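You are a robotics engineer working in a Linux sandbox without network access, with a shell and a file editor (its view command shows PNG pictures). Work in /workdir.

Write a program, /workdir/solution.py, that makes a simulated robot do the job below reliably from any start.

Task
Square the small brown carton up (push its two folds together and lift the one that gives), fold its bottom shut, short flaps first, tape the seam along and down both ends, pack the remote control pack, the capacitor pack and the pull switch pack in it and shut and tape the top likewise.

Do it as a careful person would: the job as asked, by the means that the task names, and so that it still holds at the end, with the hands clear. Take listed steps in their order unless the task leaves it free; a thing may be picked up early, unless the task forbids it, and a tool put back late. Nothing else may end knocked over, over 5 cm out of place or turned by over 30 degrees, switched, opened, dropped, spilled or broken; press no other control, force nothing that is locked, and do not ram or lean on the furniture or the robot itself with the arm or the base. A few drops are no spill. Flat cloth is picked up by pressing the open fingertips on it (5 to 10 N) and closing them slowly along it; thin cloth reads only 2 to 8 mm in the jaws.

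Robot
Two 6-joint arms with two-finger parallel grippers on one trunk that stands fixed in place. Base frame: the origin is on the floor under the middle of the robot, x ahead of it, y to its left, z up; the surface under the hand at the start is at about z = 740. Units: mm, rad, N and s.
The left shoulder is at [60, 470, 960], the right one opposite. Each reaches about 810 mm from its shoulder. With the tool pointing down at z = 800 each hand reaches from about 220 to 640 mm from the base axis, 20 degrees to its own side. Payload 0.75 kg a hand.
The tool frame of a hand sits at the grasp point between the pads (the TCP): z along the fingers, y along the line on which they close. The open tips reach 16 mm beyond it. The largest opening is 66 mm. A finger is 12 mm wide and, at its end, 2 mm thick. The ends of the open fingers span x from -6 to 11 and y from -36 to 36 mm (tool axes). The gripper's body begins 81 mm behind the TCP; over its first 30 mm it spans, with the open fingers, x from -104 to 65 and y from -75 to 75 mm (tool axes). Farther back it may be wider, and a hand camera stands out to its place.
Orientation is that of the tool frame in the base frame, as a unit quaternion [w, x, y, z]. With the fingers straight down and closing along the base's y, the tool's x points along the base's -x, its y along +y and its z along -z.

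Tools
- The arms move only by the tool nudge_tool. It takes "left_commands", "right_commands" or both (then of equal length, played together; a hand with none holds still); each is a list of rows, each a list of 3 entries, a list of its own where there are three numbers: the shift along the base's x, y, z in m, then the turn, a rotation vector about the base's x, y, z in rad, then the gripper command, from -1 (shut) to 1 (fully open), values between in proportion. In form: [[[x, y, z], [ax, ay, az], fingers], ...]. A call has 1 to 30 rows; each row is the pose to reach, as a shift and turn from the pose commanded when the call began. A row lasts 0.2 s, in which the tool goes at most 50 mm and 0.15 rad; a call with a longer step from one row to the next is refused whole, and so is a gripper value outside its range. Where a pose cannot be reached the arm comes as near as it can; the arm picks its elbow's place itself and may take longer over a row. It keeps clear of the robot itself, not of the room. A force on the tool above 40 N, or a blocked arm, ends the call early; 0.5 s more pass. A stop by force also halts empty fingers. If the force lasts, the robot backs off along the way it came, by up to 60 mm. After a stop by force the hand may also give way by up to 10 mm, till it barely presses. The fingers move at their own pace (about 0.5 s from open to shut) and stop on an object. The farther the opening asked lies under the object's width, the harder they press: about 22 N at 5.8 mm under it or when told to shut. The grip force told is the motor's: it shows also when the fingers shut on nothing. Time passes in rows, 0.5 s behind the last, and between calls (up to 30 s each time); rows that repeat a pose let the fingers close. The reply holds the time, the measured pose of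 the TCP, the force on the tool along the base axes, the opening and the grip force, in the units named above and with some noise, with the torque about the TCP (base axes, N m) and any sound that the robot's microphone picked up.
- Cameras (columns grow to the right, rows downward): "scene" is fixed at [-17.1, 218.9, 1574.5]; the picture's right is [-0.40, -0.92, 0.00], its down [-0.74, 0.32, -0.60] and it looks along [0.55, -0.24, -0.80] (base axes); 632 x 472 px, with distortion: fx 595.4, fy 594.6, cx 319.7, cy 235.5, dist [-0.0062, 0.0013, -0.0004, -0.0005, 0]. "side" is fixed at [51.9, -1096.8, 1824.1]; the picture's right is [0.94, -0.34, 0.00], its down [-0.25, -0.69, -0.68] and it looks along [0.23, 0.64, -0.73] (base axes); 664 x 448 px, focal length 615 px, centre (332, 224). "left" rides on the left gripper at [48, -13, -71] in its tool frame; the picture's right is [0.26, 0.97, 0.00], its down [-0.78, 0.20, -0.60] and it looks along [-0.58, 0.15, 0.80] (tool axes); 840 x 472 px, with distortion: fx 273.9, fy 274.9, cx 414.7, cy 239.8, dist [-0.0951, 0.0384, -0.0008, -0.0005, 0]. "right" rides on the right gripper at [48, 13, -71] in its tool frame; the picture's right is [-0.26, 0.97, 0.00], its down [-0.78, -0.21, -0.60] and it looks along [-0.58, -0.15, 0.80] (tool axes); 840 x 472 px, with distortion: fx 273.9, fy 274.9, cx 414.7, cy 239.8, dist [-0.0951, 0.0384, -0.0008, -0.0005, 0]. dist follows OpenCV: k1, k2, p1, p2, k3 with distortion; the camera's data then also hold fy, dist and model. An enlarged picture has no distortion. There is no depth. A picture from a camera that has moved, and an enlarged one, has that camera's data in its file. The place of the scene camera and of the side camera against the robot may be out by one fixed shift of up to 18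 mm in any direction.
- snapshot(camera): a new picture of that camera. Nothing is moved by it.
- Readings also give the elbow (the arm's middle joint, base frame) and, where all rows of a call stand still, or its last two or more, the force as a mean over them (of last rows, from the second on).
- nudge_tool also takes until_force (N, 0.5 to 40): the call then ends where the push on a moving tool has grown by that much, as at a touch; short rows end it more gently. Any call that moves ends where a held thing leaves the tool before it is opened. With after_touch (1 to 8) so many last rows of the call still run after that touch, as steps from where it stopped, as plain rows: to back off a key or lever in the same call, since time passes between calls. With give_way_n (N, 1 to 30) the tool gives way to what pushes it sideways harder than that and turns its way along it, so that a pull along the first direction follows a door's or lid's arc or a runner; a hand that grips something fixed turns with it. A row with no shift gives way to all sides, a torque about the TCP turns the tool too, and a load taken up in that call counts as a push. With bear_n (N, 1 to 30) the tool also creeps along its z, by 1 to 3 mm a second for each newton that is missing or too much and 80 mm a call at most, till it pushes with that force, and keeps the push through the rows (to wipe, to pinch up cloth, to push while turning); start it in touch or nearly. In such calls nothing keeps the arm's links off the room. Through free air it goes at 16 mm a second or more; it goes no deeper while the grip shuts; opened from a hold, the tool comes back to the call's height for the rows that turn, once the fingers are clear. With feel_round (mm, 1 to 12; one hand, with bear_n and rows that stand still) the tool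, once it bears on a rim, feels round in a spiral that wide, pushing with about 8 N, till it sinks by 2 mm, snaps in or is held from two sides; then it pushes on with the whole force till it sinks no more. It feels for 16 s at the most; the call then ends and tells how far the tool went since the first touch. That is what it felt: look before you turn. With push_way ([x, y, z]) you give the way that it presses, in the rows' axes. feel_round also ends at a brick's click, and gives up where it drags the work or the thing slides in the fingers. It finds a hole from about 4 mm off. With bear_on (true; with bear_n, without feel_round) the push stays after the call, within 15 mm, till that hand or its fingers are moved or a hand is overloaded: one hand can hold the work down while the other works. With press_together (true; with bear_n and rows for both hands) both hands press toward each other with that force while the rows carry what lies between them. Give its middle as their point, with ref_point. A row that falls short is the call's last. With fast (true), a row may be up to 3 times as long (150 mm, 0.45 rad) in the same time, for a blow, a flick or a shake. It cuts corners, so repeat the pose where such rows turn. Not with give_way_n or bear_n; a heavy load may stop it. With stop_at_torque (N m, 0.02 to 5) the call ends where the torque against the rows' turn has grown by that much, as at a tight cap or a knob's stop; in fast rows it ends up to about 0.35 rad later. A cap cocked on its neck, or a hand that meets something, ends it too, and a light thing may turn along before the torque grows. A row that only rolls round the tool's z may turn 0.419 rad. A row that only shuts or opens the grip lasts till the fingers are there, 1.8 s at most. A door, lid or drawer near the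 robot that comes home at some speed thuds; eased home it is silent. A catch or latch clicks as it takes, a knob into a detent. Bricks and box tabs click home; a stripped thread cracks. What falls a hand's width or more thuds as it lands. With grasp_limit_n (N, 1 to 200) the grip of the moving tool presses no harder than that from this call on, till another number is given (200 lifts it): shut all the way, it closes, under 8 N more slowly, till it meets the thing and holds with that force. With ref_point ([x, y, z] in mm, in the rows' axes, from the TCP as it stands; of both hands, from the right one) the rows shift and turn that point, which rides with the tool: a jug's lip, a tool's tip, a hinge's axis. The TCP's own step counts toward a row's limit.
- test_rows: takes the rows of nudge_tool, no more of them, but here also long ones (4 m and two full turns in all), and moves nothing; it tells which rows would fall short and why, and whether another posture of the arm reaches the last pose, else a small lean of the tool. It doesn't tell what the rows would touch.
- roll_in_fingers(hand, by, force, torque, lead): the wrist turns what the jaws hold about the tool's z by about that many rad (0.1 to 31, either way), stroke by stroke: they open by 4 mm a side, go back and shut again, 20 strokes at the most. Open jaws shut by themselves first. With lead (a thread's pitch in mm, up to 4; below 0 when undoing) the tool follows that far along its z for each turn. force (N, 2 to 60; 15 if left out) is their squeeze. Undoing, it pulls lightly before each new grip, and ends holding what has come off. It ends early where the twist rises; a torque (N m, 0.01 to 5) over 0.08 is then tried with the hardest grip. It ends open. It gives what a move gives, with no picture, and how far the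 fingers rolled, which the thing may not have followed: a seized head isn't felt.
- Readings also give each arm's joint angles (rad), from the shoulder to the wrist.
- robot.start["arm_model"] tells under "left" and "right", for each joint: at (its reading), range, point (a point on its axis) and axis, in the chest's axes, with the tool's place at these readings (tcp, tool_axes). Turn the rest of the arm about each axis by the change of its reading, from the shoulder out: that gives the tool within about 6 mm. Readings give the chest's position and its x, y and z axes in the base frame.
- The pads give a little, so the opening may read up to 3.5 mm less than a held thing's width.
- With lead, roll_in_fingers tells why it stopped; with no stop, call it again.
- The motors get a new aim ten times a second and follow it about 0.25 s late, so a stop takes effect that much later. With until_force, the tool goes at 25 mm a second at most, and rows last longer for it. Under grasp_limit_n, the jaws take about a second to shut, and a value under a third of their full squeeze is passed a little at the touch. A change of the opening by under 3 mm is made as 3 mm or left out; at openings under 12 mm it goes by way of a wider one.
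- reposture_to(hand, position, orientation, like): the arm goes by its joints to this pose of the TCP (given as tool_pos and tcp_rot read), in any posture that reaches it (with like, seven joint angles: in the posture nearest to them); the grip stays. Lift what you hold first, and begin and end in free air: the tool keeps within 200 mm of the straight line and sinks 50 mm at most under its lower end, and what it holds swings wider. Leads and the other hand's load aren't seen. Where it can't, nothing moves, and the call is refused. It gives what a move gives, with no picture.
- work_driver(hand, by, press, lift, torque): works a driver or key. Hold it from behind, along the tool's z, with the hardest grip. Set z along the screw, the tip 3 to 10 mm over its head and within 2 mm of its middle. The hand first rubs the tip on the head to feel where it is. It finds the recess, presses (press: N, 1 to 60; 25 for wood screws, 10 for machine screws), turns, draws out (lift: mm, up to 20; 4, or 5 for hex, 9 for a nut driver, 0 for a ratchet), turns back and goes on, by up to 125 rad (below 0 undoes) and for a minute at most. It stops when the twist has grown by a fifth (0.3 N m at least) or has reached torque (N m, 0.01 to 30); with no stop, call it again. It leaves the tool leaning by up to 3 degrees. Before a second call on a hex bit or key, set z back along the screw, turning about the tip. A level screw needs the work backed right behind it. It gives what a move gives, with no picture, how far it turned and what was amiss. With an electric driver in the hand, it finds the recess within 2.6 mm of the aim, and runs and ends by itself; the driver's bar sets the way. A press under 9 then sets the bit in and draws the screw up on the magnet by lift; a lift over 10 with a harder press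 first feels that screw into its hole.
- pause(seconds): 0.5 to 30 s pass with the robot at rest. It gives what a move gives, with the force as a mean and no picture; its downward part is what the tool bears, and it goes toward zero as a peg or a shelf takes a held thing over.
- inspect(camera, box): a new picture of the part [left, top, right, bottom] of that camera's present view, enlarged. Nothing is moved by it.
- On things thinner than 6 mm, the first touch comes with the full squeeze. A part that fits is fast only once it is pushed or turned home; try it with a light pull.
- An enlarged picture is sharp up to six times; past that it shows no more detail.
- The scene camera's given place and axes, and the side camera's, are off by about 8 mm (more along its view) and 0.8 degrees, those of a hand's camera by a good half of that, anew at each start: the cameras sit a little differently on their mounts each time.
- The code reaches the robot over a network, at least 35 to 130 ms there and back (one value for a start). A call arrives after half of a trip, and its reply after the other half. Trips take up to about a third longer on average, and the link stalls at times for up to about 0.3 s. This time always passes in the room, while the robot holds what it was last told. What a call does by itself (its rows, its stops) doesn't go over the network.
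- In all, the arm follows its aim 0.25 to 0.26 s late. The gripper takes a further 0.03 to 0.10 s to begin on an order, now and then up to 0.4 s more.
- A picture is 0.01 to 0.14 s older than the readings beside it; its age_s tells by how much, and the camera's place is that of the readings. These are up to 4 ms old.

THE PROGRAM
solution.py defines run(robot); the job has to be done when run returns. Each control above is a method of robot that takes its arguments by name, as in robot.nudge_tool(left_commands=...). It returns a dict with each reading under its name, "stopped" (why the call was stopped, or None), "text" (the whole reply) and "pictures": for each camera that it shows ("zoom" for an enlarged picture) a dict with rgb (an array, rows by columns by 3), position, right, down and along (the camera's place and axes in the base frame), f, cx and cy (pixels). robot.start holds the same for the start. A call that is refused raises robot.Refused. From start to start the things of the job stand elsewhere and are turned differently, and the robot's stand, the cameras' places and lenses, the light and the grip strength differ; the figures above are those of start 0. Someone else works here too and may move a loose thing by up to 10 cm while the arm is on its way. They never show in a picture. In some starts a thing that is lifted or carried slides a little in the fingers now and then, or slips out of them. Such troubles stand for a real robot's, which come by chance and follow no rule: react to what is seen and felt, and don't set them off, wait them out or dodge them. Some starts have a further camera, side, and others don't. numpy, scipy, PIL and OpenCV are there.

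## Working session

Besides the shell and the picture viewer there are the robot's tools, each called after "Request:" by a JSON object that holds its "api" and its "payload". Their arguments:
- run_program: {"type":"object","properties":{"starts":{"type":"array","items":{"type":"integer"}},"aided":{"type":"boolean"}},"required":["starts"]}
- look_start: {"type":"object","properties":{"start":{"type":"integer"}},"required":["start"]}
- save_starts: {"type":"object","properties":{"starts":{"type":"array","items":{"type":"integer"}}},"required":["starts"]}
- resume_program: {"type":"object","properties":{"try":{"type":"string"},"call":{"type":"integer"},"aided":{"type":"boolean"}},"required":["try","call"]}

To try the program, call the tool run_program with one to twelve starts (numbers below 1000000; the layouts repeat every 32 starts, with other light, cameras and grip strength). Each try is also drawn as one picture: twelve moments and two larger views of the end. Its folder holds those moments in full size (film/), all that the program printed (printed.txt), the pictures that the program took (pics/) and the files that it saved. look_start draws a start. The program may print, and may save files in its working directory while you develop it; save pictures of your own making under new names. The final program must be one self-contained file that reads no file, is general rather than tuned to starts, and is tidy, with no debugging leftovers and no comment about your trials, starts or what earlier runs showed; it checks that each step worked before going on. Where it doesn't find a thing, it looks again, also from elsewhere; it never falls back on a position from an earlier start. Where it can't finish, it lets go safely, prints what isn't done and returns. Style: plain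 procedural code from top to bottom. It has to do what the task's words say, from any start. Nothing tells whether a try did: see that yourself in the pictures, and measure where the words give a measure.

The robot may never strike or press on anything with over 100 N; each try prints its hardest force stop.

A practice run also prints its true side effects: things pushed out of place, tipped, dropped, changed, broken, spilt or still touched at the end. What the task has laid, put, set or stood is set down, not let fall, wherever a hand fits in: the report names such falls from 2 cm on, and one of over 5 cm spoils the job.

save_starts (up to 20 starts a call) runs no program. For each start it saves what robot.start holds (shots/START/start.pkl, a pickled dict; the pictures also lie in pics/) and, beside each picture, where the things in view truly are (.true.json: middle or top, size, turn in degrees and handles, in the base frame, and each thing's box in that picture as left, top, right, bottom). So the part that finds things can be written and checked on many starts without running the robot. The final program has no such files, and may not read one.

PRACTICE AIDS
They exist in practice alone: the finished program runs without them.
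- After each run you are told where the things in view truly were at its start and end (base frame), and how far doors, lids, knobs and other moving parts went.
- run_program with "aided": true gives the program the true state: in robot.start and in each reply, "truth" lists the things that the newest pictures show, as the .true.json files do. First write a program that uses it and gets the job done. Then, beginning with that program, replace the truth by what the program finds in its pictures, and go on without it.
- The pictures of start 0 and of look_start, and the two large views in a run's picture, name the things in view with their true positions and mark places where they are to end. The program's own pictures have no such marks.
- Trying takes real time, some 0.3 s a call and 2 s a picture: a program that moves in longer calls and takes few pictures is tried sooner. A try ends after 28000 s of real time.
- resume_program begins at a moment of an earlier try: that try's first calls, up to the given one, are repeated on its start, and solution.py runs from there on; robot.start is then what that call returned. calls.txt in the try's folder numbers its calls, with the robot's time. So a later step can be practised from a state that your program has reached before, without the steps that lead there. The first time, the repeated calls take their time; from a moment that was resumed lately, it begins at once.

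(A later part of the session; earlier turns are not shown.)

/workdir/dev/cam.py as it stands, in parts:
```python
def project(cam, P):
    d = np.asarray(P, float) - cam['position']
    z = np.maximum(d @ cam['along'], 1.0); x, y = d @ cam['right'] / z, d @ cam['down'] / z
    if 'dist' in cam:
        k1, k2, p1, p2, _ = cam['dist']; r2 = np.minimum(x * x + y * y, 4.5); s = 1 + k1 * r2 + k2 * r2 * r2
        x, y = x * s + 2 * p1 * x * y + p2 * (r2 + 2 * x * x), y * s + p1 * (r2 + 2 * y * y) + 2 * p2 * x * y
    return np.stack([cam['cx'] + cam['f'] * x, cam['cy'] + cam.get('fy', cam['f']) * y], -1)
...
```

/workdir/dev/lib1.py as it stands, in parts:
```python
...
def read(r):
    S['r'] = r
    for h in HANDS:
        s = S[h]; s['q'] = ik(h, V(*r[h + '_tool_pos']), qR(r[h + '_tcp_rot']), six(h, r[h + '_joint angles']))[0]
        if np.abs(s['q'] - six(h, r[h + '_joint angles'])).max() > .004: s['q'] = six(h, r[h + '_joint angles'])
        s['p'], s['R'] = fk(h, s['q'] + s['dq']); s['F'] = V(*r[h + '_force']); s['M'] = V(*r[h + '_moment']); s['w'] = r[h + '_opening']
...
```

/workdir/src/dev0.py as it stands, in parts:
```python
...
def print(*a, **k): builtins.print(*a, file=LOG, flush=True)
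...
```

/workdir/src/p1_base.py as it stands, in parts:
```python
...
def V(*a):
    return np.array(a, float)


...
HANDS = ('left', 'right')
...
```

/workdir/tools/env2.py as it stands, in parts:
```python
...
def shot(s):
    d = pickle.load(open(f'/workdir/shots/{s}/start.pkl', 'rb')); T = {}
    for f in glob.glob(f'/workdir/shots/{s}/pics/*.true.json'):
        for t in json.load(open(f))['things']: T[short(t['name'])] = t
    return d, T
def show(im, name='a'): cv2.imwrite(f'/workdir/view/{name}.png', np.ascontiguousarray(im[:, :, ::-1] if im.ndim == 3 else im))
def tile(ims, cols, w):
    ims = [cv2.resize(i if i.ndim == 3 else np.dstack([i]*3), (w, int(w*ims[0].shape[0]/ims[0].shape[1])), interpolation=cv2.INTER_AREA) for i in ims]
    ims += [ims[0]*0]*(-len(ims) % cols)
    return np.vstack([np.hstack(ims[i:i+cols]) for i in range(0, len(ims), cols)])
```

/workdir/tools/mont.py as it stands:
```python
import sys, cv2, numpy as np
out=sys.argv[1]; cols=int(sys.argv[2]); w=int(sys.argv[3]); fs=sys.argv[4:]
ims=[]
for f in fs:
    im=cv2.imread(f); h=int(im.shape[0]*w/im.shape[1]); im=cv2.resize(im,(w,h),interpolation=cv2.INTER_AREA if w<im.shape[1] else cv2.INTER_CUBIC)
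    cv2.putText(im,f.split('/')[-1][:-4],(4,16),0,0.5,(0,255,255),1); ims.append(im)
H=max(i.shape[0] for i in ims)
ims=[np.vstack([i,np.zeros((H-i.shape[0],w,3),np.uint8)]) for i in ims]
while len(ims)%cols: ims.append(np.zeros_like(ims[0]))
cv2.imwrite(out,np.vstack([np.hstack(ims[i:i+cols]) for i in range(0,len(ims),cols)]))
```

```bash
cd /workdir; cat src/p1_base.py
```

```text
"""Erects a small carton, tapes its bottom, packs three packs in it and tapes its top.

Units are mm, N and degrees (joint angles in rad), in the robot's base frame.
"""
import cv2
import numpy as np
from scipy.optimize import least_squares
from scipy.spatial.transform import Rotation

# ---------------------------------------------------------------- geometry


def V(*a):
    return np.array(a, float)


O, X, Y, Z = V(0, 0, 0), V(1, 0, 0), V(0, 1, 0), V(0, 0, 1)
TABLE = 740.0
norm = np.linalg.norm


def unit(v):
    return np.asarray(v, float) / norm(v)


def sind(d):
    return np.sin(np.radians(d))


def cosd(d):
    return np.cos(np.radians(d))


def wrap(d, period=360):
    return (d + period / 2) % period - period / 2


def rotvec(v):
    return cv2.Rodrigues(np.asarray(v, float))[0]


def logrot(R):
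    return Rotation.from_matrix(R).as_rotvec()


def turn(axis, d):
    return rotvec(unit(axis) * np.radians(d))


def ry(d):
    c, s = cosd(d), sind(d)
    return np.array([[c, 0, s], [0, 1, 0], [-s, 0, c]])


def rz(d):
    c, s = cosd(d), sind(d)
    return np.array([[c, -s, 0], [s, c, 0], [0, 0, 1]])


def heading(d):
    return V(cosd(d), sind(d), 0)


def frame(z, y):
    """Tool axes with the fingers along z, closing as nearly along y as they can."""
    z = unit(z)
    y = unit(y - z * (y @ z))
    return np.column_stack([np.cross(y, z), y, z])


def lean(d, by, roll=0):
    """Tool axes that point down, leaning `by` toward the level direction d, jaws across d."""
    return frame(unit(d) * sind(by) - Z * cosd(by), np.cross(Z, d)) @ rz(roll)


def grid(*axes):
    return np.stack(np.meshgrid(*axes, indexing='ij'), -1).reshape(-1, len(axes)).astype(float)


# ---------------------------------------------------------------- arm model

HANDS = ('left', 'right')
SIDE = {'left': 1, 'right': -1}
SHOULDER = {'left': V(60, 470, 960), 'right': V(60, -470, 960)}
MIRROR = {'left': V(-1, 1, 1, -1, 1, -1), 'right': V(1, 1, 1, 1, 1, 1)}
UPPER_ARM, ELBOW_BEND, FOREARM, HAND = 305.9, 0.196, 300.0, 199.7
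JOINT_MIN = V(-3.054, -1.815, 0.035, -3.054, -1.832, -3.054)
JOINT_MAX = V(3.054, 1.221, 3.106, 3.054, 2.199, 3.054)
STIFFNESS = V(80, 280, 270, 70, 140, 10) * 1000          # N mm / rad
FRICTION = V(.0024, .0117, .0096, .0038, .0043, .0034)   # rad by which a joint trails
REACH = 598                                              # shoulder to wrist
TIP = V(0, 0, 16)


def forward(h, a):
    """TCP, tool axes, Jacobian and the joints' places for six joint angles."""
    a = np.degrees(a)
    R1 = rz(a[0])
    shoulder = SHOULDER[h]
    elbow = shoulder + R1 @ ry(a[1] + np.degrees(ELBOW_BEND))[:, 2] * UPPER_ARM
    R3 = R1 @ ry(a[1] + a[2])
    wrist = elbow + R3[:, 2] * FOREARM
    R4 = R3 @ rz(a[3])
    R = R4 @ ry(a[4]) @ rz(a[5])
    p = wrist + R[:, 2] * HAND
    axes = np.array([Z, R1[:, 1], R1[:, 1], R3[:, 2], R4[:, 1], R[:, 2]])
    joints = np.array([shoulder, shoulder, elbow, wrist, wrist, wrist])
    return p, R, np.vstack([np.cross(axes, p - joints).T, axes.T]), joints


def tool(h, a):
    return forward(h, a)[:2]


def wrist_reach(h, p, R):
    return norm(p - R[:, 2] * HAND - SHOULDER[h])


def inverse(h, p, R, flipped):
    """Joint angles for a pose, with the wrist bent one way or, flipped, the other."""
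    d = p - R[:, 2] * HAND - SHOULDER[h]
    elbow = np.arccos(np.clip((d @ d - UPPER_ARM ** 2 - FOREARM ** 2) / (2 * UPPER_ARM * FOREARM), -1, 1))
    rise = np.arctan2(np.hypot(d[0], d[1]), d[2])
    rise -= np.arctan2(FOREARM * np.sin(elbow), UPPER_ARM + FOREARM * np.cos(elbow))
    a1, a2, a3 = np.arctan2(d[1], d[0]), rise - ELBOW_BEND, elbow + ELBOW_BEND
    M = (rz(np.degrees(a1)) @ ry(np.degrees(a2 + a3))).T @ R
    s = -1 if flipped else 1
    return V(a1, a2, a3, np.arctan2(s * M[1, 2], s * M[0, 2]), s * np.arccos(np.clip(M[2, 2], -1, 1)),
             np.arctan2(s * M[2, 1], -s * M[2, 0]))


def inverse_near(h, p, R, near):
    """The joint angles for a pose that follow on from `near` without a jump."""
    both = [inverse(h, p, R, flipped) for flipped in (False, True)]
    for a in both:
        a[[3, 5]] = near[[3, 5]] + wrap(a[[3, 5]] - near[[3, 5]], 2 * np.pi)
    return min(both, key=lambda a: np.abs(a - near).sum())


def reachable(h, p, R, a):
    return wrist_reach(h, p, R) < REACH and np.all(a > JOINT_MIN) and np.all(a < JOINT_MAX)


def sag(h, a):
    """How far the arm's own weight turns each joint from its command."""
    p, _, J, joints = forward(h, a)

    def moment(d):
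        return np.cross(d, -Z * 1e-6) @ J[3:]
    return (moment(joints[2] - joints[0]) * V(0, 23, 0, 0, 0, 0)
            + moment(joints[3] - joints).diagonal() * V(0, 30.4, 28, 0, 0, 0)
            + moment(p - joints[3]) * V(0, 13.6, 12.5, 38, 18.3, 0))


# ---------------------------------------------------------------- motion
# A waypoint is (TCP, tool axes, grip, push); None, or a short tuple, keeps what there is.
# The push is a force on the world, made by commanding the soft joints that much too far.

STATE = {}
ARM = {h: {} for h in HANDS}


def call(name, **arguments):
    """One robot call; keeps its readings and what was heard."""
    reply = getattr(STATE['robot'], name)(**arguments)
    if 'left_tool_pos' in reply:
        take_readings(reply)
    STATE['heard'] += ' '.join(line for line in reply['text'].split('\n') if line.startswith('heard'))
    return reply


def take_readings(reply):
    for h, arm in ARM.items():
        w, x, y, z = reply[h + '_tcp_rot']
        told = V(*reply[h + '_joint angles'])[[0, 1, 3, 4, 5, 6]] * MIRROR[h]
        finer = inverse_near(h, V(*reply[h + '_tool_pos']), Rotation.from_quat([x, y, z, w]).as_matrix(), told)
        arm['read'] = finer if np.abs(finer - told).max() < .004 else told
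        arm['p'], arm['R'] = tool(h, arm['read'] + arm['offset'])
        arm['opening'], arm['force'] = reply[h + '_opening'], V(*reply[h + '_force'])


def begin(robot):
    STATE.clear()
    STATE.update(robot=robot, heard='')
    for arm in ARM.values():
        arm.clear()
        arm.update(offset=np.zeros(6), mount=np.zeros(6), grip=1.0, push_at=O, load=0.0, load_at=O)
    take_readings(robot.start)
    for h in HANDS:
        hold_still(h)


def set_aim(h, a, **more):
    ARM[h].update(aim=a, **more)
    ARM[h]['aim_p'], ARM[h]['aim_R'] = tool(h, a)


def reposture(h, a, trail):
    arm = ARM[h]
    command = a - arm['offset'] - sag(h, a) + trail + lead(h, a, O)
    p, R = tool(h, command)
    x, y, z, w = Rotation.from_matrix(R).as_quat()
    reply = call('reposture_to', hand=h, position=p.tolist(), orientation=[float(v) for v in (w, x, y, z)],
                 like=np.insert(command * MIRROR[h], 2, 0).tolist())
    set_aim(h, a, command=(p, R), trail=trail, trim=np.zeros(6), push=O)
    return reply


def hold_still(h):
    """Makes the place where the arm is its aim, with no push."""
    reposture(h, ARM[h]['read'] + ARM[h]['offset'], np.zeros(6))


def lead(h, a, push):
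    """The joint offsets that give this push and bear the load in the hand."""
    arm = ARM[h]
    _, R, J, _ = forward(h, a)
    pairs = (push, arm['push_at']), (Z * arm['load'], arm['load_at'])
    return sum(J.T @ np.r_[f, np.cross(R @ r, f)] for f, r in pairs) / STIFFNESS


def command_rows(h, rows):
    """nudge_tool rows for rows of (joint angles, grip, push), and the arm's state behind them."""
    arm = ARM[h]
    p0, R0 = last_p, last_R = arm['command']
    before, trail = arm['aim'] + lead(h, arm['aim'], arm['push']), arm['trail']
    out = []
    for a, grip, push in rows:
        led = a + lead(h, a, push)
        trail, before = np.clip(trail + 4 * (led - before), -FRICTION, FRICTION), led
        p, R = tool(h, led - arm['offset'] - sag(h, a) + trail + arm['trim'])
        step, spin = p - last_p, logrot(R @ last_R.T)
        last_p = last_p + step * min(1, 49.5 / (norm(step) + 1e-9))
        last_R = rotvec(spin * min(1, .148 / (norm(spin) + 1e-9))) @ last_R
        out.append([((last_p - p0) / 1000).tolist(), logrot(last_R @ R0.T).tolist(), float(grip)])
    return out, dict(a=a, command=(last_p, last_R), trail=trail, grip=grip, push=push)


def play(rows, **options):
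    for i in range(0, len(next(iter(rows.values()))), 30):
        made = {h: command_rows(h, rows[h][i:i + 30]) for h in rows}
        reply = call('nudge_tool', **{h + '_commands': made[h][0] for h in rows}, **options)
        for h in rows:
            set_aim(h, **made[h][1])
        if reply['stopped']:
            for h in HANDS:
                hold_still(h)
            raise RuntimeError('an arm was stopped: ' + str(reply['stopped']))


def plan_rows(ways, step, spin, by_joints):
    """Rows of (joint angles, grip, push) that take the hands through their waypoints together."""
    now = {h: (ARM[h]['aim_p'], ARM[h]['aim_R'], ARM[h]['grip'], ARM[h]['push']) for h in ways}
    angles = {h: ARM[h]['aim'] for h in ways}
    rows = {h: [] for h in ways}
    for goals in zip(*ways.values()):
        goal = {h: tuple(old if new is None else new for old, new in zip(now[h], tuple(g) + (None,) * 3))
                for h, g in zip(ways, goals)}
        tracks, count = {}, 1
        for h in ways:
            (p0, R0), (p1, R1) = now[h][:2], goal[h][:2]
            track = [angles[h]]
            end = inverse(h, p1, R1, angles[h][4] < 0)
            for u in np.linspace(0, 1, 13)[1:]:
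                if by_joints:
                    a = angles[h] + (end - angles[h]) * u
                    p, R = (p1, R1) if u == 1 else tool(h, a)
                else:
                    p, R = p0 + (p1 - p0) * u, rotvec(logrot(R1 @ R0.T) * u) @ R0
                    a = inverse_near(h, p, R, track[-1])
                if not reachable(h, p, R, a):
                    raise RuntimeError('the %s arm cannot reach %s' % (h, np.round(p)))
                pa, Ra = tool(h, track[-1])
                need = max(norm(p - pa) / step, norm(logrot(R @ Ra.T)) / spin, np.abs(a - track[-1]).max() / .16)
                count = max(count, int(np.ceil(12 * need - 1e-3)))
                track.append(a)
            tracks[h] = np.array(track)
        for h in ways:
            for u in np.arange(1, count + 1) / count:
                angles[h] = V(*[np.interp(u * 12, range(13), column) for column in tracks[h].T])
                rows[h].append((angles[h], goal[h][2], now[h][3] + (goal[h][3] - now[h][3]) * u))
        now = goal
    return rows


def move(left=None, right=None, step=30, spin=.11, dwell=0, by_joints=False, **options):
    """Takes one hand or both through lists of waypoints, at `step` mm a row at the most."""
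    ways = {h: way for h, way in zip(HANDS, (left, right)) if way}
    rows = plan_rows(ways, step, spin, by_joints)
    play({h: r + r[-1:] * dwell for h, r in rows.items()}, **options)


def go(h, *waypoints, **options):
    move(**{h: list(waypoints)}, **options)


def both(*pairs, **options):
    move([pair[0] for pair in pairs], [pair[1] for pair in pairs], **options)


def shift(h, d, **options):
    go(h, (ARM[h]['aim_p'] + d, None, None, O), **options)


def set_grip(h, grip, dwell=1, **options):
    go(h, (None, None, grip), dwell=dwell, **options)


def swing(h, p, R, grip=None, push=None, flipped=False):
    """Goes to a pose in free air by the joints, whatever posture the arm is in."""
    arm = ARM[h]
    a = inverse(h, p, R, flipped)
    if not reachable(h, p, R, a):
        raise RuntimeError('the %s arm cannot reach %s' % (h, np.round(p)))
    if grip is not None and grip != arm['grip']:
        set_grip(h, grip, 0)
    reply = reposture(h, a, np.clip(4 * (a - arm['aim']), -FRICTION, FRICTION))
    if reply['stopped'] or np.abs(arm['read'] + arm['offset'] - a).max() > .1:
        hold_still(h)
        raise RuntimeError('the %s arm did not get to %s' % (h, np.round(p)))


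def settle(*hands):
    """Corrects what the arms, in free air, are short of their aims."""
    hands = [h for h in hands if norm(ARM[h]['p'] - ARM[h]['aim_p']) > 1.5]
    for h in hands:
        arm = ARM[h]
        error = arm['aim'] - arm['offset'] - arm['read']
        taken_up = np.sign(error) * FRICTION * np.where(error * arm['trail'] > 0, 1, .7)
        arm['trail'] = np.where(np.abs(error) > .002, taken_up, arm['trail'])
        arm['trim'] = arm['trim'] + error * .7
    if hands:
        play({h: [(ARM[h]['aim'], ARM[h]['grip'], ARM[h]['push'])] for h in hands})


def wait(seconds):
    call('pause', seconds=seconds)
```

```bash
cd /workdir; cat src/dev0.py src/x1.py tools/b.sh tools/env2.py tools/res.sh dev/cam.py
```

```text
# ---- dev hooks (not in the final program)
import builtins, pickle, time, copy
LOG = open('log.txt', 'w')
def print(*a, **k): builtins.print(*a, file=LOG, flush=True)
DEV = dict(n=0, T={}, seen=[], pics=[], clock=0, t0=time.time())
def _short(n): return n.replace('small brown carton', 'c').replace(' flap', '')
def _truth(r):
    if 'truth' in r:
        for t in r['truth']: DEV['T'][_short(t['name'])] = t
        DEV['seen'] = [_short(t['name']) for t in r['truth']]
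    if 'clock' in r: DEV['clock'] = r['clock']
_call = call
def call(name, **k):
    r = _call(name, **k); DEV['n'] += 1; _truth(r)
    if r.get('stopped'): print('   STOP', DEV['n'], str(r['stopped'])[:100])
    for l in r['text'].split('\n'):
        if l.startswith('heard') and l.replace('rip', '').replace('snap', '').strip(', ') != 'heard:': print('   ', DEV['n'], l)
    if name in ('snapshot', 'inspect'):
        pic = next(iter(r['pictures'].values()))
        DEV['pics'].append(dict(n=DEV['n'], cam=k['camera'], meta={a: b for a, b in pic.items() if a != 'rgb'}, arms=copy.deepcopy(ARM), T=dict(DEV['T']), seen=DEV['seen'], tag=DEV.get('tag'), state=copy.deepcopy({a: b for a, b in STATE.items() if a not in ('robot', 'views')})))
    return r
def dump(): pickle.dump(DEV['pics'], open('pics.pkl', 'wb'))
def mark(name):
    pickle.dump((ARM, {k: v for k, v in STATE.items() if k != 'robot'}, {k: v for k, v in DEV.items() if k != 'pics'}), open(name + '.pkl', 'wb')); dump()
    print('MARK', name, 'call', DEV['n'], 't', round(DEV['clock']), 'real', round(time.time() - DEV['t0']))
def resume(robot, f):
    a, s, d = pickle.load(open('/workdir/runs/' + f, 'rb'))
    for h in HANDS: ARM[h].update(a[h])
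    STATE.update(s, robot=robot); DEV.update(d, t0=time.time())
    if 'left_tool_pos' in robot.start: take_readings(robot.start)
def f0(v): return np.round(np.asarray(v, float)).astype(int).tolist()
def f1(v): return np.round(np.asarray(v, float), 1).tolist()
def aim_camera(h, eye, target, up):
    s = -SIDE[h]
    along, down = V(-.58, -.15 * s, .80), V(-.78, -.21 * s, -.60)
    R = frame(target - eye, -up) @ turn(X, -20) @ frame(along, down).T
    return eye - R @ V(48, 13 * s, -71), R
def run(robot):
    begin(robot); _truth(robot.start); T = DEV['T']
    park = lambda h: swing(h, V(300, SIDE[h] * 430, 1040), lean(X, 0), -1)
    for h in HANDS: park(h)
    for c in ('scene', 'side'):
        if c in robot.start['pictures']: call('snapshot', camera=c)
    cen = (V(*T['c left wall']['centre']) + V(*T['c right wall']['centre'])) / 2
    for h in HANDS:
        s = SIDE[h]
        for x, y, z, up, fl in ((362, 227, 1062, 158, 0), (238, 22, 1117, 177, 0), (412, 178, 1016, 122, 0), (490, 187, 1107, -39, 0), (279, -38, 1111, 12, 0), (297, 50, 1057, 8, 1), (426, 190, 1023, 71, 1), (380, 190, 960, -90, 0), (350, 210, 950, 100, 0)):
            try:
                swing(h, *aim_camera(h, V(x, s * y, z), cen, heading(-s * up)), flipped=fl); call('snapshot', camera=h)
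            except (RuntimeError, robot.Refused) as e: print(h, x, y, e)
        park(h)
    mark('a')
#!/bin/bash
# b.sh files... : dev build = src/p*.py + dev0 + files
cd /workdir; cat src/p[0-9]_*.py src/dev0.py "$@" > solution.py; python3 -m py_compile solution.py && echo ok
import os, sys, pickle, glob, json
os.chdir('/workdir')
for _f in sorted(glob.glob('/workdir/src/p[0-9]_*.py')): exec(compile(open(_f).read(), _f, 'exec'))
np.set_printoptions(precision=2, suppress=True, linewidth=200)
def short(n): return n.replace('small brown carton', 'c').replace(' flap', '')
def shot(s):
    d = pickle.load(open(f'/workdir/shots/{s}/start.pkl', 'rb')); T = {}
    for f in glob.glob(f'/workdir/shots/{s}/pics/*.true.json'):
        for t in json.load(open(f))['things']: T[short(t['name'])] = t
    return d, T
def show(im, name='a'): cv2.imwrite(f'/workdir/view/{name}.png', np.ascontiguousarray(im[:, :, ::-1] if im.ndim == 3 else im))
def tile(ims, cols, w):
    ims = [cv2.resize(i if i.ndim == 3 else np.dstack([i]*3), (w, int(w*ims[0].shape[0]/ims[0].shape[1])), interpolation=cv2.INTER_AREA) for i in ims]
    ims += [ims[0]*0]*(-len(ims) % cols)
    return np.vstack([np.hstack(ims[i:i+cols]) for i in range(0, len(ims), cols)])
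#!/bin/bash
# res.sh N [cols] [width]: latest log, short, and a montage of its last N pictures
cd /workdir; tools/last.sh | sed 's/LW=[0-9]* BW=[0-9]* //; s/LT=.*//; s/roller \[[^]]*\] axis.*res//' | cut -c1-${W:-170}; R=$(ls -d runs/* | sort -t/ -k2 -n | tail -1); rm -f view/a.png
[ "$1" != "" ] && python3 tools/mont.py view/a.png ${2:-3} ${3:-520} $(ls $R/pics/*.png | tail -$1)
exit 0
def project(cam, P):
    d = np.asarray(P, float) - cam['position']
    z = np.maximum(d @ cam['along'], 1.0); x, y = d @ cam['right'] / z, d @ cam['down'] / z
    if 'dist' in cam:
        k1, k2, p1, p2, _ = cam['dist']; r2 = np.minimum(x * x + y * y, 4.5); s = 1 + k1 * r2 + k2 * r2 * r2
        x, y = x * s + 2 * p1 * x * y + p2 * (r2 + 2 * x * x), y * s + p1 * (r2 + 2 * y * y) + 2 * p2 * x * y
    return np.stack([cam['cx'] + cam['f'] * x, cam['cy'] + cam.get('fy', cam['f']) * y], -1)
def moved(cam, dp, dR, about):
    c = dict(cam); c['position'] = about + dR @ (cam['position'] - about) + dp
    for k in ('right', 'down', 'along'): c[k] = dR @ cam[k]
    return c
def sample(img, uv):
    uv = np.asarray(uv, np.float32); sh = uv.shape[:-1]; uv = uv.reshape(-1, 2); n = len(uv)
    pad = -n % 512; uv = np.vstack([uv, np.zeros((pad, 2), np.float32)]).reshape(-1, 512, 2)
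    o = cv2.remap(img, uv[..., 0], uv[..., 1], cv2.INTER_LINEAR, borderMode=cv2.BORDER_REPLICATE)
    return o.reshape((-1,) + img.shape[2:])[:n].reshape(sh + img.shape[2:])
def ortho(cam, x0, x1, y0, y1, z, res=1.0):
    X, Y = np.meshgrid(np.arange(x1, x0, -res), np.arange(y1, y0, -res), indexing='ij')
    return sample(cam['rgb'], project(cam, np.stack([X, Y, np.full_like(X, z)], -1)))
```

```bash
cd /workdir; cat tools/body.py; ls runs/065_start17 runs/065_start17/pics; cat shots/17/*left.true.json | head -120; ls shots/17 shots/17/pics
```

```text
from scipy.spatial import cKDTree
def boxpts(lo, hi, d=12):
    ax = [np.linspace(a, b, max(2, int(np.ceil((b-a)/d))+1)) for a, b in zip(lo, hi)]
    g = np.stack(np.meshgrid(*ax, indexing='ij'), -1).reshape(-1, 3)
    return g[np.any((np.abs(g-lo) < 1e-6) | (np.abs(g-hi) < 1e-6), 1)]
def handpts(h, w, tips=True):
    sg = 1 if h == 'right' else -1
    P = [boxpts(V(-40,-77,-105), V(15,77,-75)), boxpts(V(-40,-35,-200), V(25,35,-105)), boxpts(V(-115,-22,-140), V(-65,22,-95)), boxpts(V(-70,-18,-150), V(-40,18,-120)), boxpts(V(42,13*sg-8,-84), V(58,13*sg+8,-66))]
    for z in np.linspace(16 if tips else -5, -70, 9):
        f = min(1, (16-z)/73)
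        for s in (-1, 1):
            P.append([[x, s*(w/2+y), z] for x in np.linspace(-5.5-26*f, 5.5+12.5*f, 3) for y in (6*f, 2.3+31*f)])
    return np.vstack(P)
def tube(a, b, r):
    d = unit(b-a); e1 = unit(np.cross(d, V(.1,.2,1))); e2 = np.cross(d, e1)
    return np.array([a+(b-a)*t+r*(np.cos(p)*e1+np.sin(p)*e2) for t in np.linspace(0,1,12) for p in np.arange(8)*np.pi/4])
def armpts(h, a, w=66, tips=True):
    p, R, J, pts = fk(h, a, True)
    return np.vstack([p + handpts(h, w, tips) @ R.T, tube(pts[2], pts[3], 36), tube(pts[0], pts[2], 42)])
GUNPTS = np.vstack([boxpts(V(-154,-27,-15), V(-24,-6,15)), [[34+54*np.cos(p), 14+54*np.sin(p), z] for p in np.arange(24)*np.pi/12 for z in (-29,0,24)], [[141+12*np.cos(p), -47.5+12*np.sin(p), z] for p in np.arange(8)*np.pi/4 for z in (-29,0,24)], [[e, n, -29] for e, n in ((-40,-35),(-40,25),(20,-40),(80,-45),(110,-10))]])
def gap(A, B): return cKDTree(A).query(B)[0].min()
def boxdist(P, c, R, half):
    d = np.abs((P-c) @ R) - half
    return (np.linalg.norm(np.maximum(d, 0), axis=1) + np.minimum(d.max(1), 0)).min()
runs/065_start17:
a.pkl
calls.txt
film
film.png
log.txt
pics
pics.pkl
printed.txt
solution.py

runs/065_start17/pics:
000_left.json
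000_left.png
000_right.json
000_right.png
000_scene.json
000_scene.png
000_side.json
000_side.png
008_scene.json
008_scene.png
009_side.json
009_side.png
011_left.json
011_left.png
013_left.json
013_left.png
016_left.json
016_left.png
018_left.json
018_left.png
020_left.json
020_left.png
023_left.json
023_left.png
026_left.json
026_left.png
028_left.json
028_left.png
031_left.json
031_left.png
034_right.json
034_right.png
037_right.json
037_right.png
039_right.json
039_right.png
041_right.json
041_right.png
044_right.json
044_right.png
046_right.json
046_right.png
049_right.json
049_right.png
051_right.json
051_right.png
054_right.json
054_right.png
shots/17:
pics
start.pkl

shots/17/pics:
000_left.json
000_left.png
000_left.true.json
000_right.json
000_right.png
000_right.true.json
000_scene.json
000_scene.png
000_scene.true.json
000_side.json
000_side.png
000_side.true.jsoncat: 'shots/17/*left.true.json': No such file or directory
```

```bash
cd /workdir; cat > /tmp/a.py <<'E'
exec(open('tools/env2.py').read())
for s in range(0,32,2):
    d,T=shot(s)
    o=[]
    for h in HANDS:
        c=d['pictures'][h]; w,x,y,z=d[h+'_tcp_rot']; R=Rotation.from_quat([x,y,z,w]).as_matrix()
        o+=[np.round(R.T@(V(*c['position'])-d[h+'_tool_pos'])), np.round(R.T@V(*c['along']),2), round(c['f']), round(c['cx']),round(c['cy']), c['rgb'].shape[:2]]
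    print(s,*o, 'side' in d['pictures'], np.round(d['pictures']['scene']['position']), d['pictures']['scene']['rgb'].shape[:2])
print(d['pictures']['left'].keys())
for k,t in T.items(): print(k,{a:b for a,b in t.items() if a not in('name','box')})
E
python3 /tmp/a.py | cut -c1-260
```

```text
0 [ 49. -13. -71.] [-0.58  0.15  0.8 ] 274 415 240 (472, 840) [ 48.  13. -71.] [-0.58 -0.15  0.8 ] 274 415 240 (472, 840) True [ -17.  219. 1574.] (472, 632)
2 [ 48. -12. -71.] [-0.58  0.15  0.8 ] 274 415 240 (472, 840) [ 48.  13. -71.] [-0.57 -0.15  0.8 ] 274 415 240 (472, 840) True [ 243. -132. 1697.] (472, 632)
4 [ 48. -13. -71.] [-0.58  0.15  0.8 ] 274 415 240 (472, 840) [ 48.  13. -71.] [-0.58 -0.15  0.8 ] 274 415 240 (472, 840) True [ 330. -608. 1521.] (472, 632)
6 [ 48. -12. -71.] [-0.58  0.15  0.8 ] 274 415 240 (472, 840) [ 48.  13. -71.] [-0.58 -0.15  0.8 ] 274 415 240 (472, 840) True [ 296.  592. 1431.] (472, 632)
8 [ 48. -13. -71.] [-0.58  0.15  0.8 ] 274 415 240 (472, 840) [ 48.  13. -71.] [-0.58 -0.15  0.8 ] 274 415 240 (472, 840) True [-125.  365. 1790.] (472, 632)
10 [ 48. -12. -71.] [-0.57  0.15  0.8 ] 274 415 240 (472, 840) [ 48.  13. -71.] [-0.57 -0.15  0.81] 274 415 240 (472, 840) True [ 436.  737. 1353.] (472, 632)
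12 [ 48. -13. -71.] [-0.58  0.15  0.8 ] 274 415 240 (472, 840) [ 48.  13. -71.] [-0.58 -0.15  0.8 ] 274 415 240 (472, 840) True [ 267.  599. 1464.] (472, 632)
14 [ 48. -13. -71.] [-0.58  0.15  0.8 ] 274 415 240 (472, 840) [ 48.  13. -71.] [-0.58 -0.15  0.8 ] 274 415 240 (472, 840) True [ 109. -442. 1562.] (472, 632)
16 [ 48. -13. -71.] [-0.58  0.15  0.8 ] 274 415 240 (472, 840) [ 48.  13. -71.] [-0.58 -0.15  0.8 ] 274 415 240 (472, 840) True [ 174. -642. 1351.] (472, 632)
18 [ 48. -12. -71.] [-0.57  0.15  0.8 ] 274 415 240 (472, 840) [ 48.  13. -71.] [-0.58 -0.15  0.8 ] 274 415 240 (472, 840) True [ 118.  752. 1702.] (472, 632)
20 [ 48. -12. -70.] [-0.58  0.15  0.8 ] 274 415 240 (472, 840) [ 49.  13. -71.] [-0.58 -0.15  0.8 ] 274 415 240 (472, 840) True [ -73. -940. 1887.] (472, 632)
22 [ 48. -12. -71.] [-0.58  0.15  0.8 ] 274 415 240 (472, 840) [ 48.  12. -71.] [-0.58 -0.15  0.8 ] 274 415 240 (472, 840) True [ 208. -607. 1438.] (472, 632)
24 [ 48. -12. -70.] [-0.58  0.15  0.8 ] 274 415 240 (472, 840) [ 48.  13. -71.] [-0.58 -0.15  0.8 ] 274 415 240 (472, 840) True [ 192.  658. 1318.] (472, 632)
26 [ 47. -13. -71.] [-0.58  0.15  0.8 ] 274 415 240 (472, 840) [ 48.  13. -71.] [-0.58 -0.15  0.8 ] 274 415 240 (472, 840) True [ 264.  678. 1306.] (472, 632)
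28 [ 48. -13. -71.] [-0.58  0.15  0.8 ] 274 415 240 (472, 840) [ 48.  13. -71.] [-0.58 -0.15  0.8 ] 274 415 240 (472, 840) True [ 773. -379. 1511.] (472, 632)
30 [ 48. -13. -71.] [-0.58  0.15  0.8 ] 274 415 240 (472, 840) [ 48.  13. -71.] [-0.58 -0.15  0.8 ] 274 415 240 (472, 840) True [-264. -841. 1914.] (472, 632)
dict_keys(['position', 'right', 'down', 'along', 'f', 'cx', 'cy', 'fy', 'dist', 'model', 'age_s', 'rgb'])
remote control pack {'centre': [573.0, -40.0, 755.0], 'size': [125.0, 50.0, 30.0], 'yaw': -91.0, 'tilt': 0, 'foot_top_z': [740.0, 770.0]}
c inside {'top': [333.0, 115.0, 818.0], 'size': [208.0, 138.0], 'yaw': -90.0}
capacitor pack {'centre': [573.0, -215.0, 759.0], 'size': [75.0, 52.0, 38.0], 'yaw': -88.0, 'tilt': 0, 'foot_top_z': [740.0, 778.0]}
pull switch pack {'centre': [483.0, -225.0, 757.0], 'size': [85.0, 46.0, 34.0], 'yaw': -91.0, 'tilt': 0, 'foot_top_z': [740.0, 774.0]}
c left bottom {'centre': [293.0, 150.0, 748.0], 'handles': [[263.0, 126.0, 749.0]], 'moves': 'turns', 'axis': [0.0, -1.0, 0.03], 'pivot': [331.0, 150.0, 748.0], 'now': 0.0, 'shut_open': [90.0, 0.0]}
c left wall {'centre': [378.0, 150.0, 748.0], 'moves': 'turns', 'axis': [-1.0, 0.0, 0.0], 'pivot': [378.0, 75.0, 749.0], 'now': 2.0, 'shut_open': [90.0, 0.0]}
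c front bottom {'centre': [289.0, 115.0, 742.0], 'handles': [[259.0, 151.0, 742.0]], 'moves': 'turns', 'axis': [0.0, 1.0, 0.0], 'pivot': [327.0, 115.0, 742.0], 'now': 0.0, 'shut_open': [90.0, 0.0]}
c left top {'centre': [463.0, 150.0, 748.0], 'handles': [[493.0, 150.0, 748.0]], 'moves': 'turns', 'axis': [0.0, 1.0, -0.03], 'pivot': [425.0, 150.0, 748.0], 'now': 0.0, 'shut_open': [90.0, 0.0]}
c front top {'centre': [467.0, 115.0, 742.0], 'handles': [[497.0, 115.0, 742.0]], 'moves': 'turns', 'axis': [0.0, -1.0, 0.0], 'pivot': [429.0, 115.0, 742.0], 'now': 0.0, 'shut_open': [90.0, 0.0]}
c back bottom {'centre': [289.0, -35.0, 751.0], 'handles': [[259.0, -71.0, 751.0]], 'moves': 'turns', 'axis': [0.0, -1.0, 0.0], 'pivot': [327.0, -35.0, 751.0], 'now': 0.0, 'shut_open': [90.0, 0.0]}
c back wall {'centre': [378.0, -35.0, 751.0], 'moves': 'turns', 'axis': [-1.0, 0.0, 0.0], 'pivot': [378.0, -145.0, 749.0], 'now': 178.0, 'shut_open': [90.0, 0.0]}
c back top {'centre': [467.0, -35.0, 751.0], 'handles': [[497.0, -35.0, 751.0]], 'moves': 'turns', 'axis': [0.0, 1.0, 0.0], 'pivot': [429.0, -35.0, 751.0], 'now': 0.0, 'shut_open': [90.0, 0.0]}
c right bottom {'centre': [293.0, -70.0, 744.0], 'handles': [[263.0, -46.0, 744.0]], 'moves': 'turns', 'axis': [0.0, 1.0, -0.03], 'pivot': [331.0, -70.0, 744.0], 'now': -0.0, 'shut_open': [90.0, 0.0]}
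red tape gun {'centre': [418.0, 355.0, 769.0], 'size': [307.0, 125.0, 58.0], 'yaw': 10.0, 'tilt': 0, 'foot_top_z': [740.0, 798.0], 'handles': [[329.0, 322.0, 769.0]]}
c right top {'centre': [463.0, -70.0, 744.0], 'handles': [[493.0, -70.0, 744.0]], 'moves': 'turns', 'axis': [0.0, -1.0, 0.03], 'pivot': [425.0, -70.0, 744.0], 'now': -0.0, 'shut_open': [90.0, 0.0]}
```

```bash
cd /workdir; python3 tools/mont.py view/a.png 3 560 runs/065_start24/pics/0{08,11,13,16,18,26,28,31,34}_*.png
```

```text
(no output)
```

View /workdir/view/a.png

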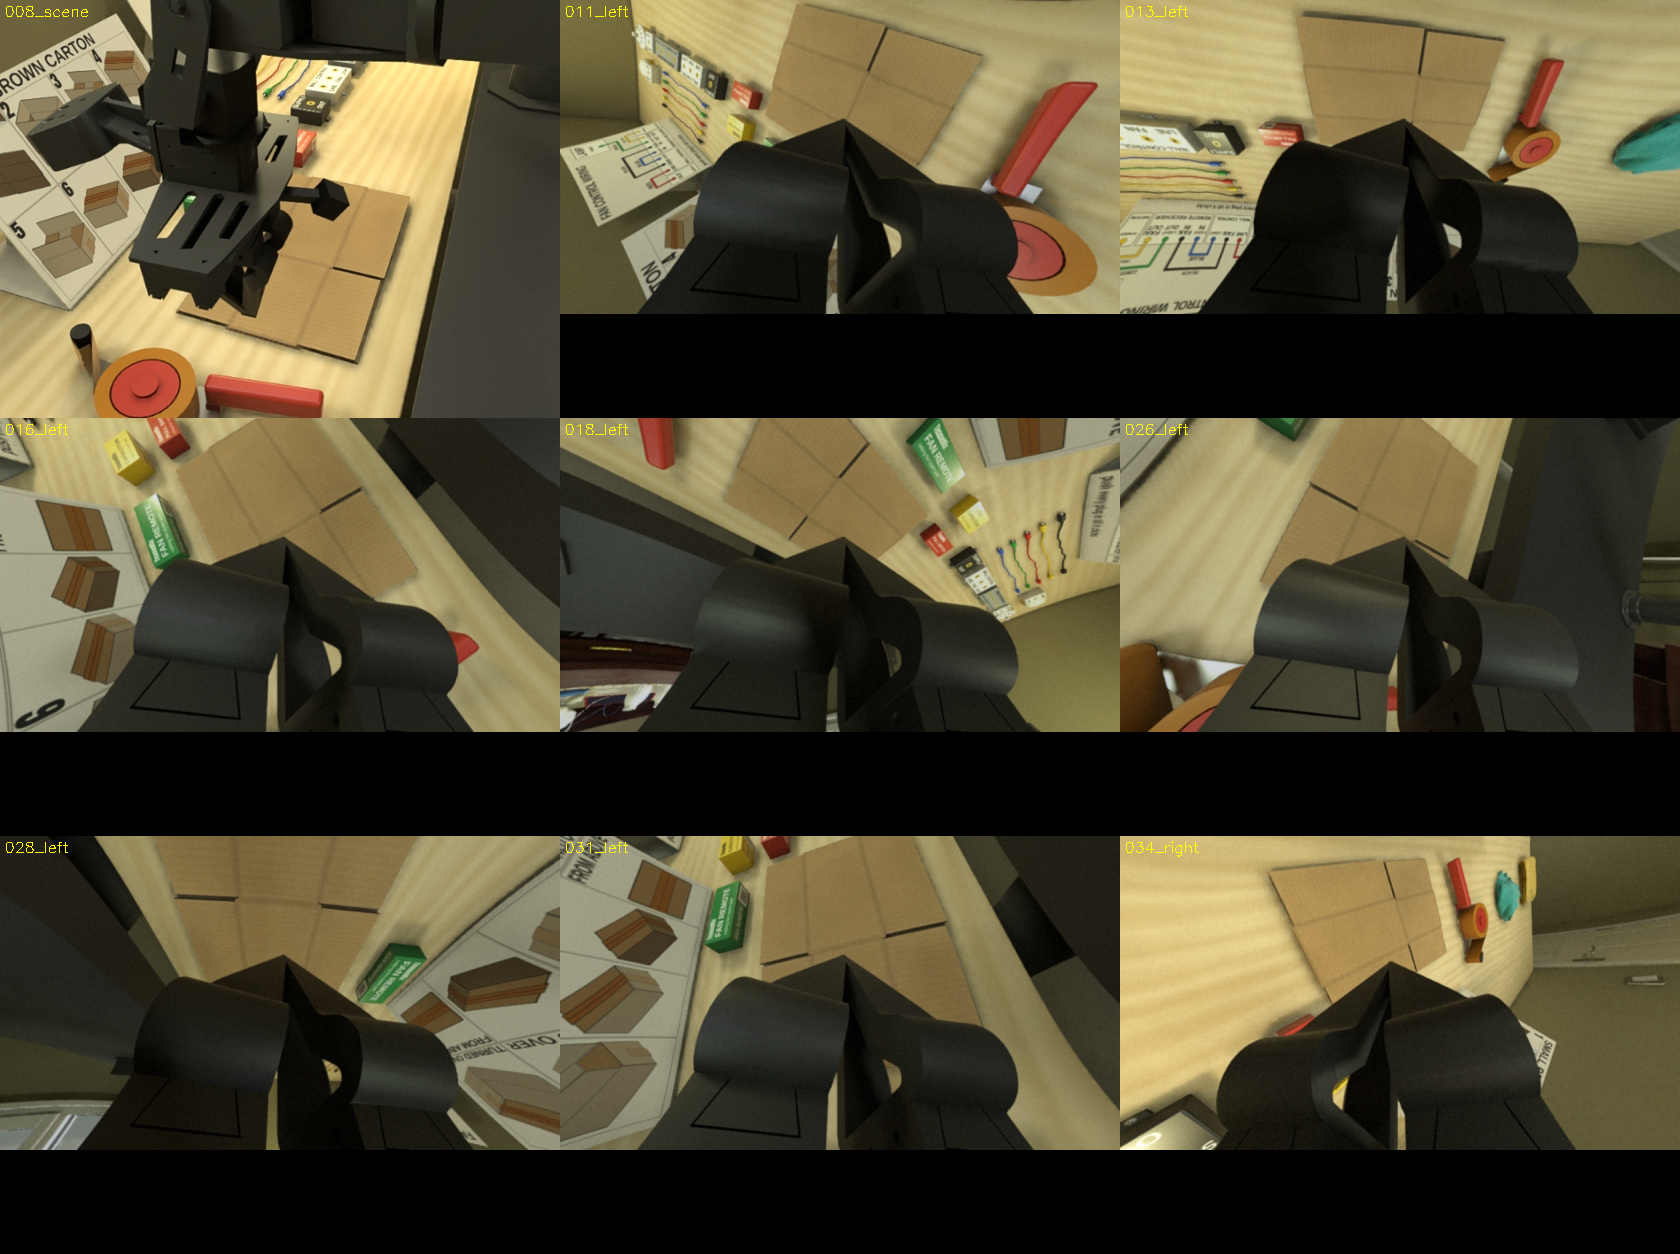

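```bash
cd /workdir; cat > /tmp/a.py <<'E'
exec(open('tools/env2.py').read())
ims=[]
for s in (0,1,2,3,17,24):
    d,T=shot(s)
    for h in HANDS:
        im=d['pictures'][h]['rgb']; im=(255*(im/255.)**.6).astype(np.uint8)
        ims.append(im)
show(tile(ims,4,440))
E
python3 /tmp/a.py
```

```text
(no output)
```

View /workdir/view/a.png

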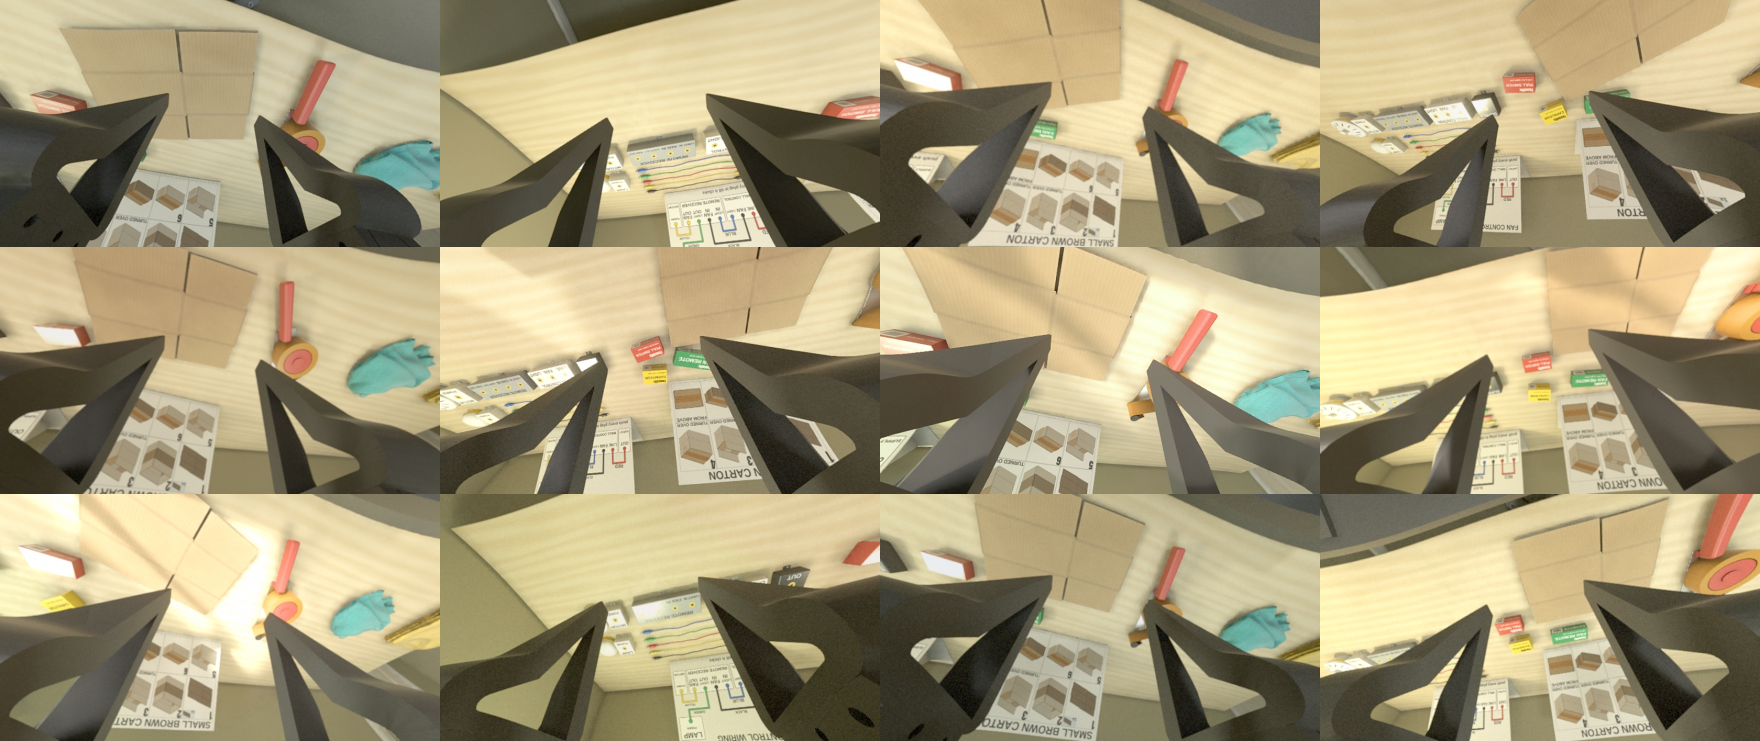

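```bash
cd /workdir; cat runs/065_start17/pics/011_left.json; cat > /tmp/a.py <<'E'
exec(open('tools/env2.py').read())
ims=[]
for f in ('065_start17/pics/013_left','065_start17/pics/018_left','065_start17/pics/034_right','065_start3/pics/013_left'):
    im=cv2.imread(f'runs/{f}.png')[:260,150:750,::-1]
    L=np.log(cv2.GaussianBlur(im.astype(np.float32),(0,0),1.2)+6)
    a=L[...,0]-L[...,1]; b=L[...,1]-L[...,2]
    n=lambda x,s: np.clip(128+(x-np.median(x[im[...,1]>100]))*s,0,255).astype(np.uint8)
    ims+=[im,n(a,700),n(b,700)]
show(tile(ims,3,560))
E
python3 /tmp/a.py
```

```text
{"position": [361.6, 226.3, 1061.9], "right": [-0.3227, 0.8233, -0.4671], "down": [0.8717, 0.4508, 0.1923], "along": [0.3688, -0.3451, -0.863], "f": 273.9, "cx": 414.7, "cy": 239.8, "fy": 274.9, "dist": [-0.0951, 0.0384, -0.0008, -0.0005, 0], "model": "radial", "age_s": 0.027}
```

View /workdir/view/a.png

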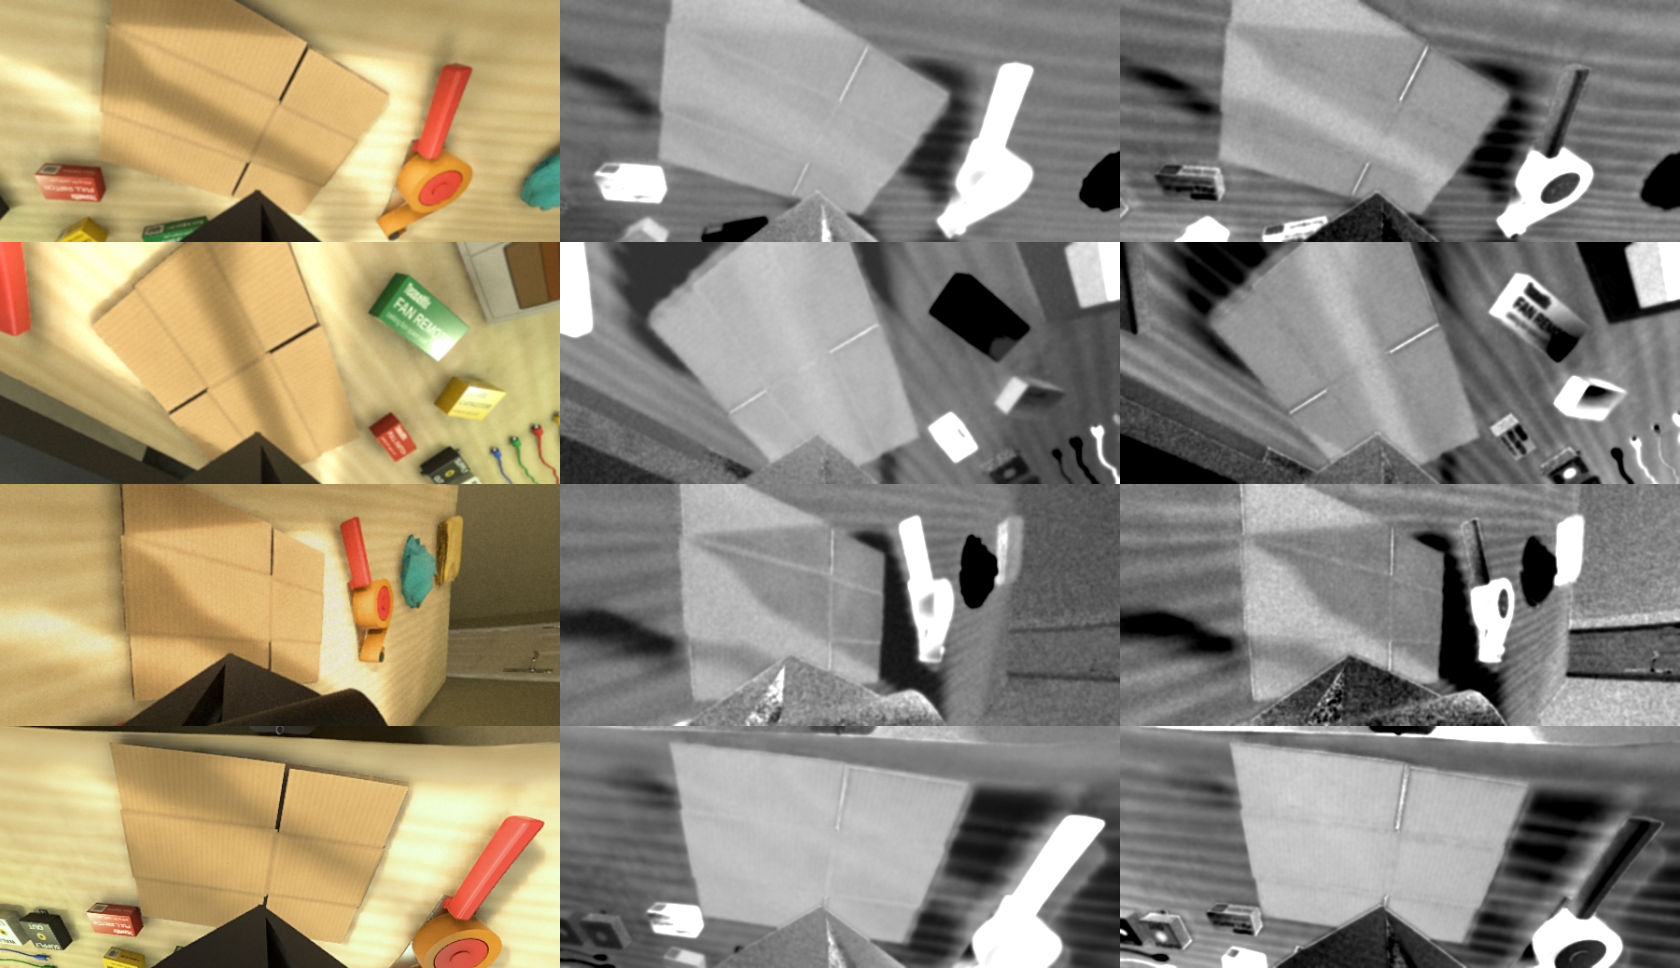

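```bash
cd /workdir; cat > /tmp/a.py <<'E'
exec(open('tools/env2.py').read()); exec(open('dev/cam.py').read())
ims=[]
for s,h in ((0,'left'),(0,'right')):
    d,T=shot(s); c=d['pictures'][h]; c={k:(np.array(v) if isinstance(v,list) else v) for k,v in c.items()}
    w,x,y,z=d[h+'_tcp_rot']; R=Rotation.from_quat([x,y,z,w]).as_matrix(); p=V(*d[h+'_tool_pos'])
    im=(255*(c['rgb']/255.)**.5).astype(np.uint8); im=cv2.resize(im,None,fx=2,fy=2,interpolation=cv2.INTER_CUBIC)
    for sg in (-1,1):
        for (x0,x1),(y0,y1),col in (((5.5,18),(0,6),(255,0,0)),((5.5,18),(2.3,33),(0,255,0)),((-5.5,-32),(0,6),(0,0,255)),((-5.5,-32),(2.3,33),(255,0,255))):
            for u in np.linspace(0,.8,17):
                q=project(c,p+R@V(x0+(x1-x0)*u,sg*(33+y0+(y1-y0)*u),16-73*u))*2+.5
                cv2.circle(im,(int(q[0]),int(q[1])),2,col,-1)
    ims.append(im[280:,:])
show(np.vstack(ims))
E
python3 /tmp/a.py
```

```text
(no output)
```

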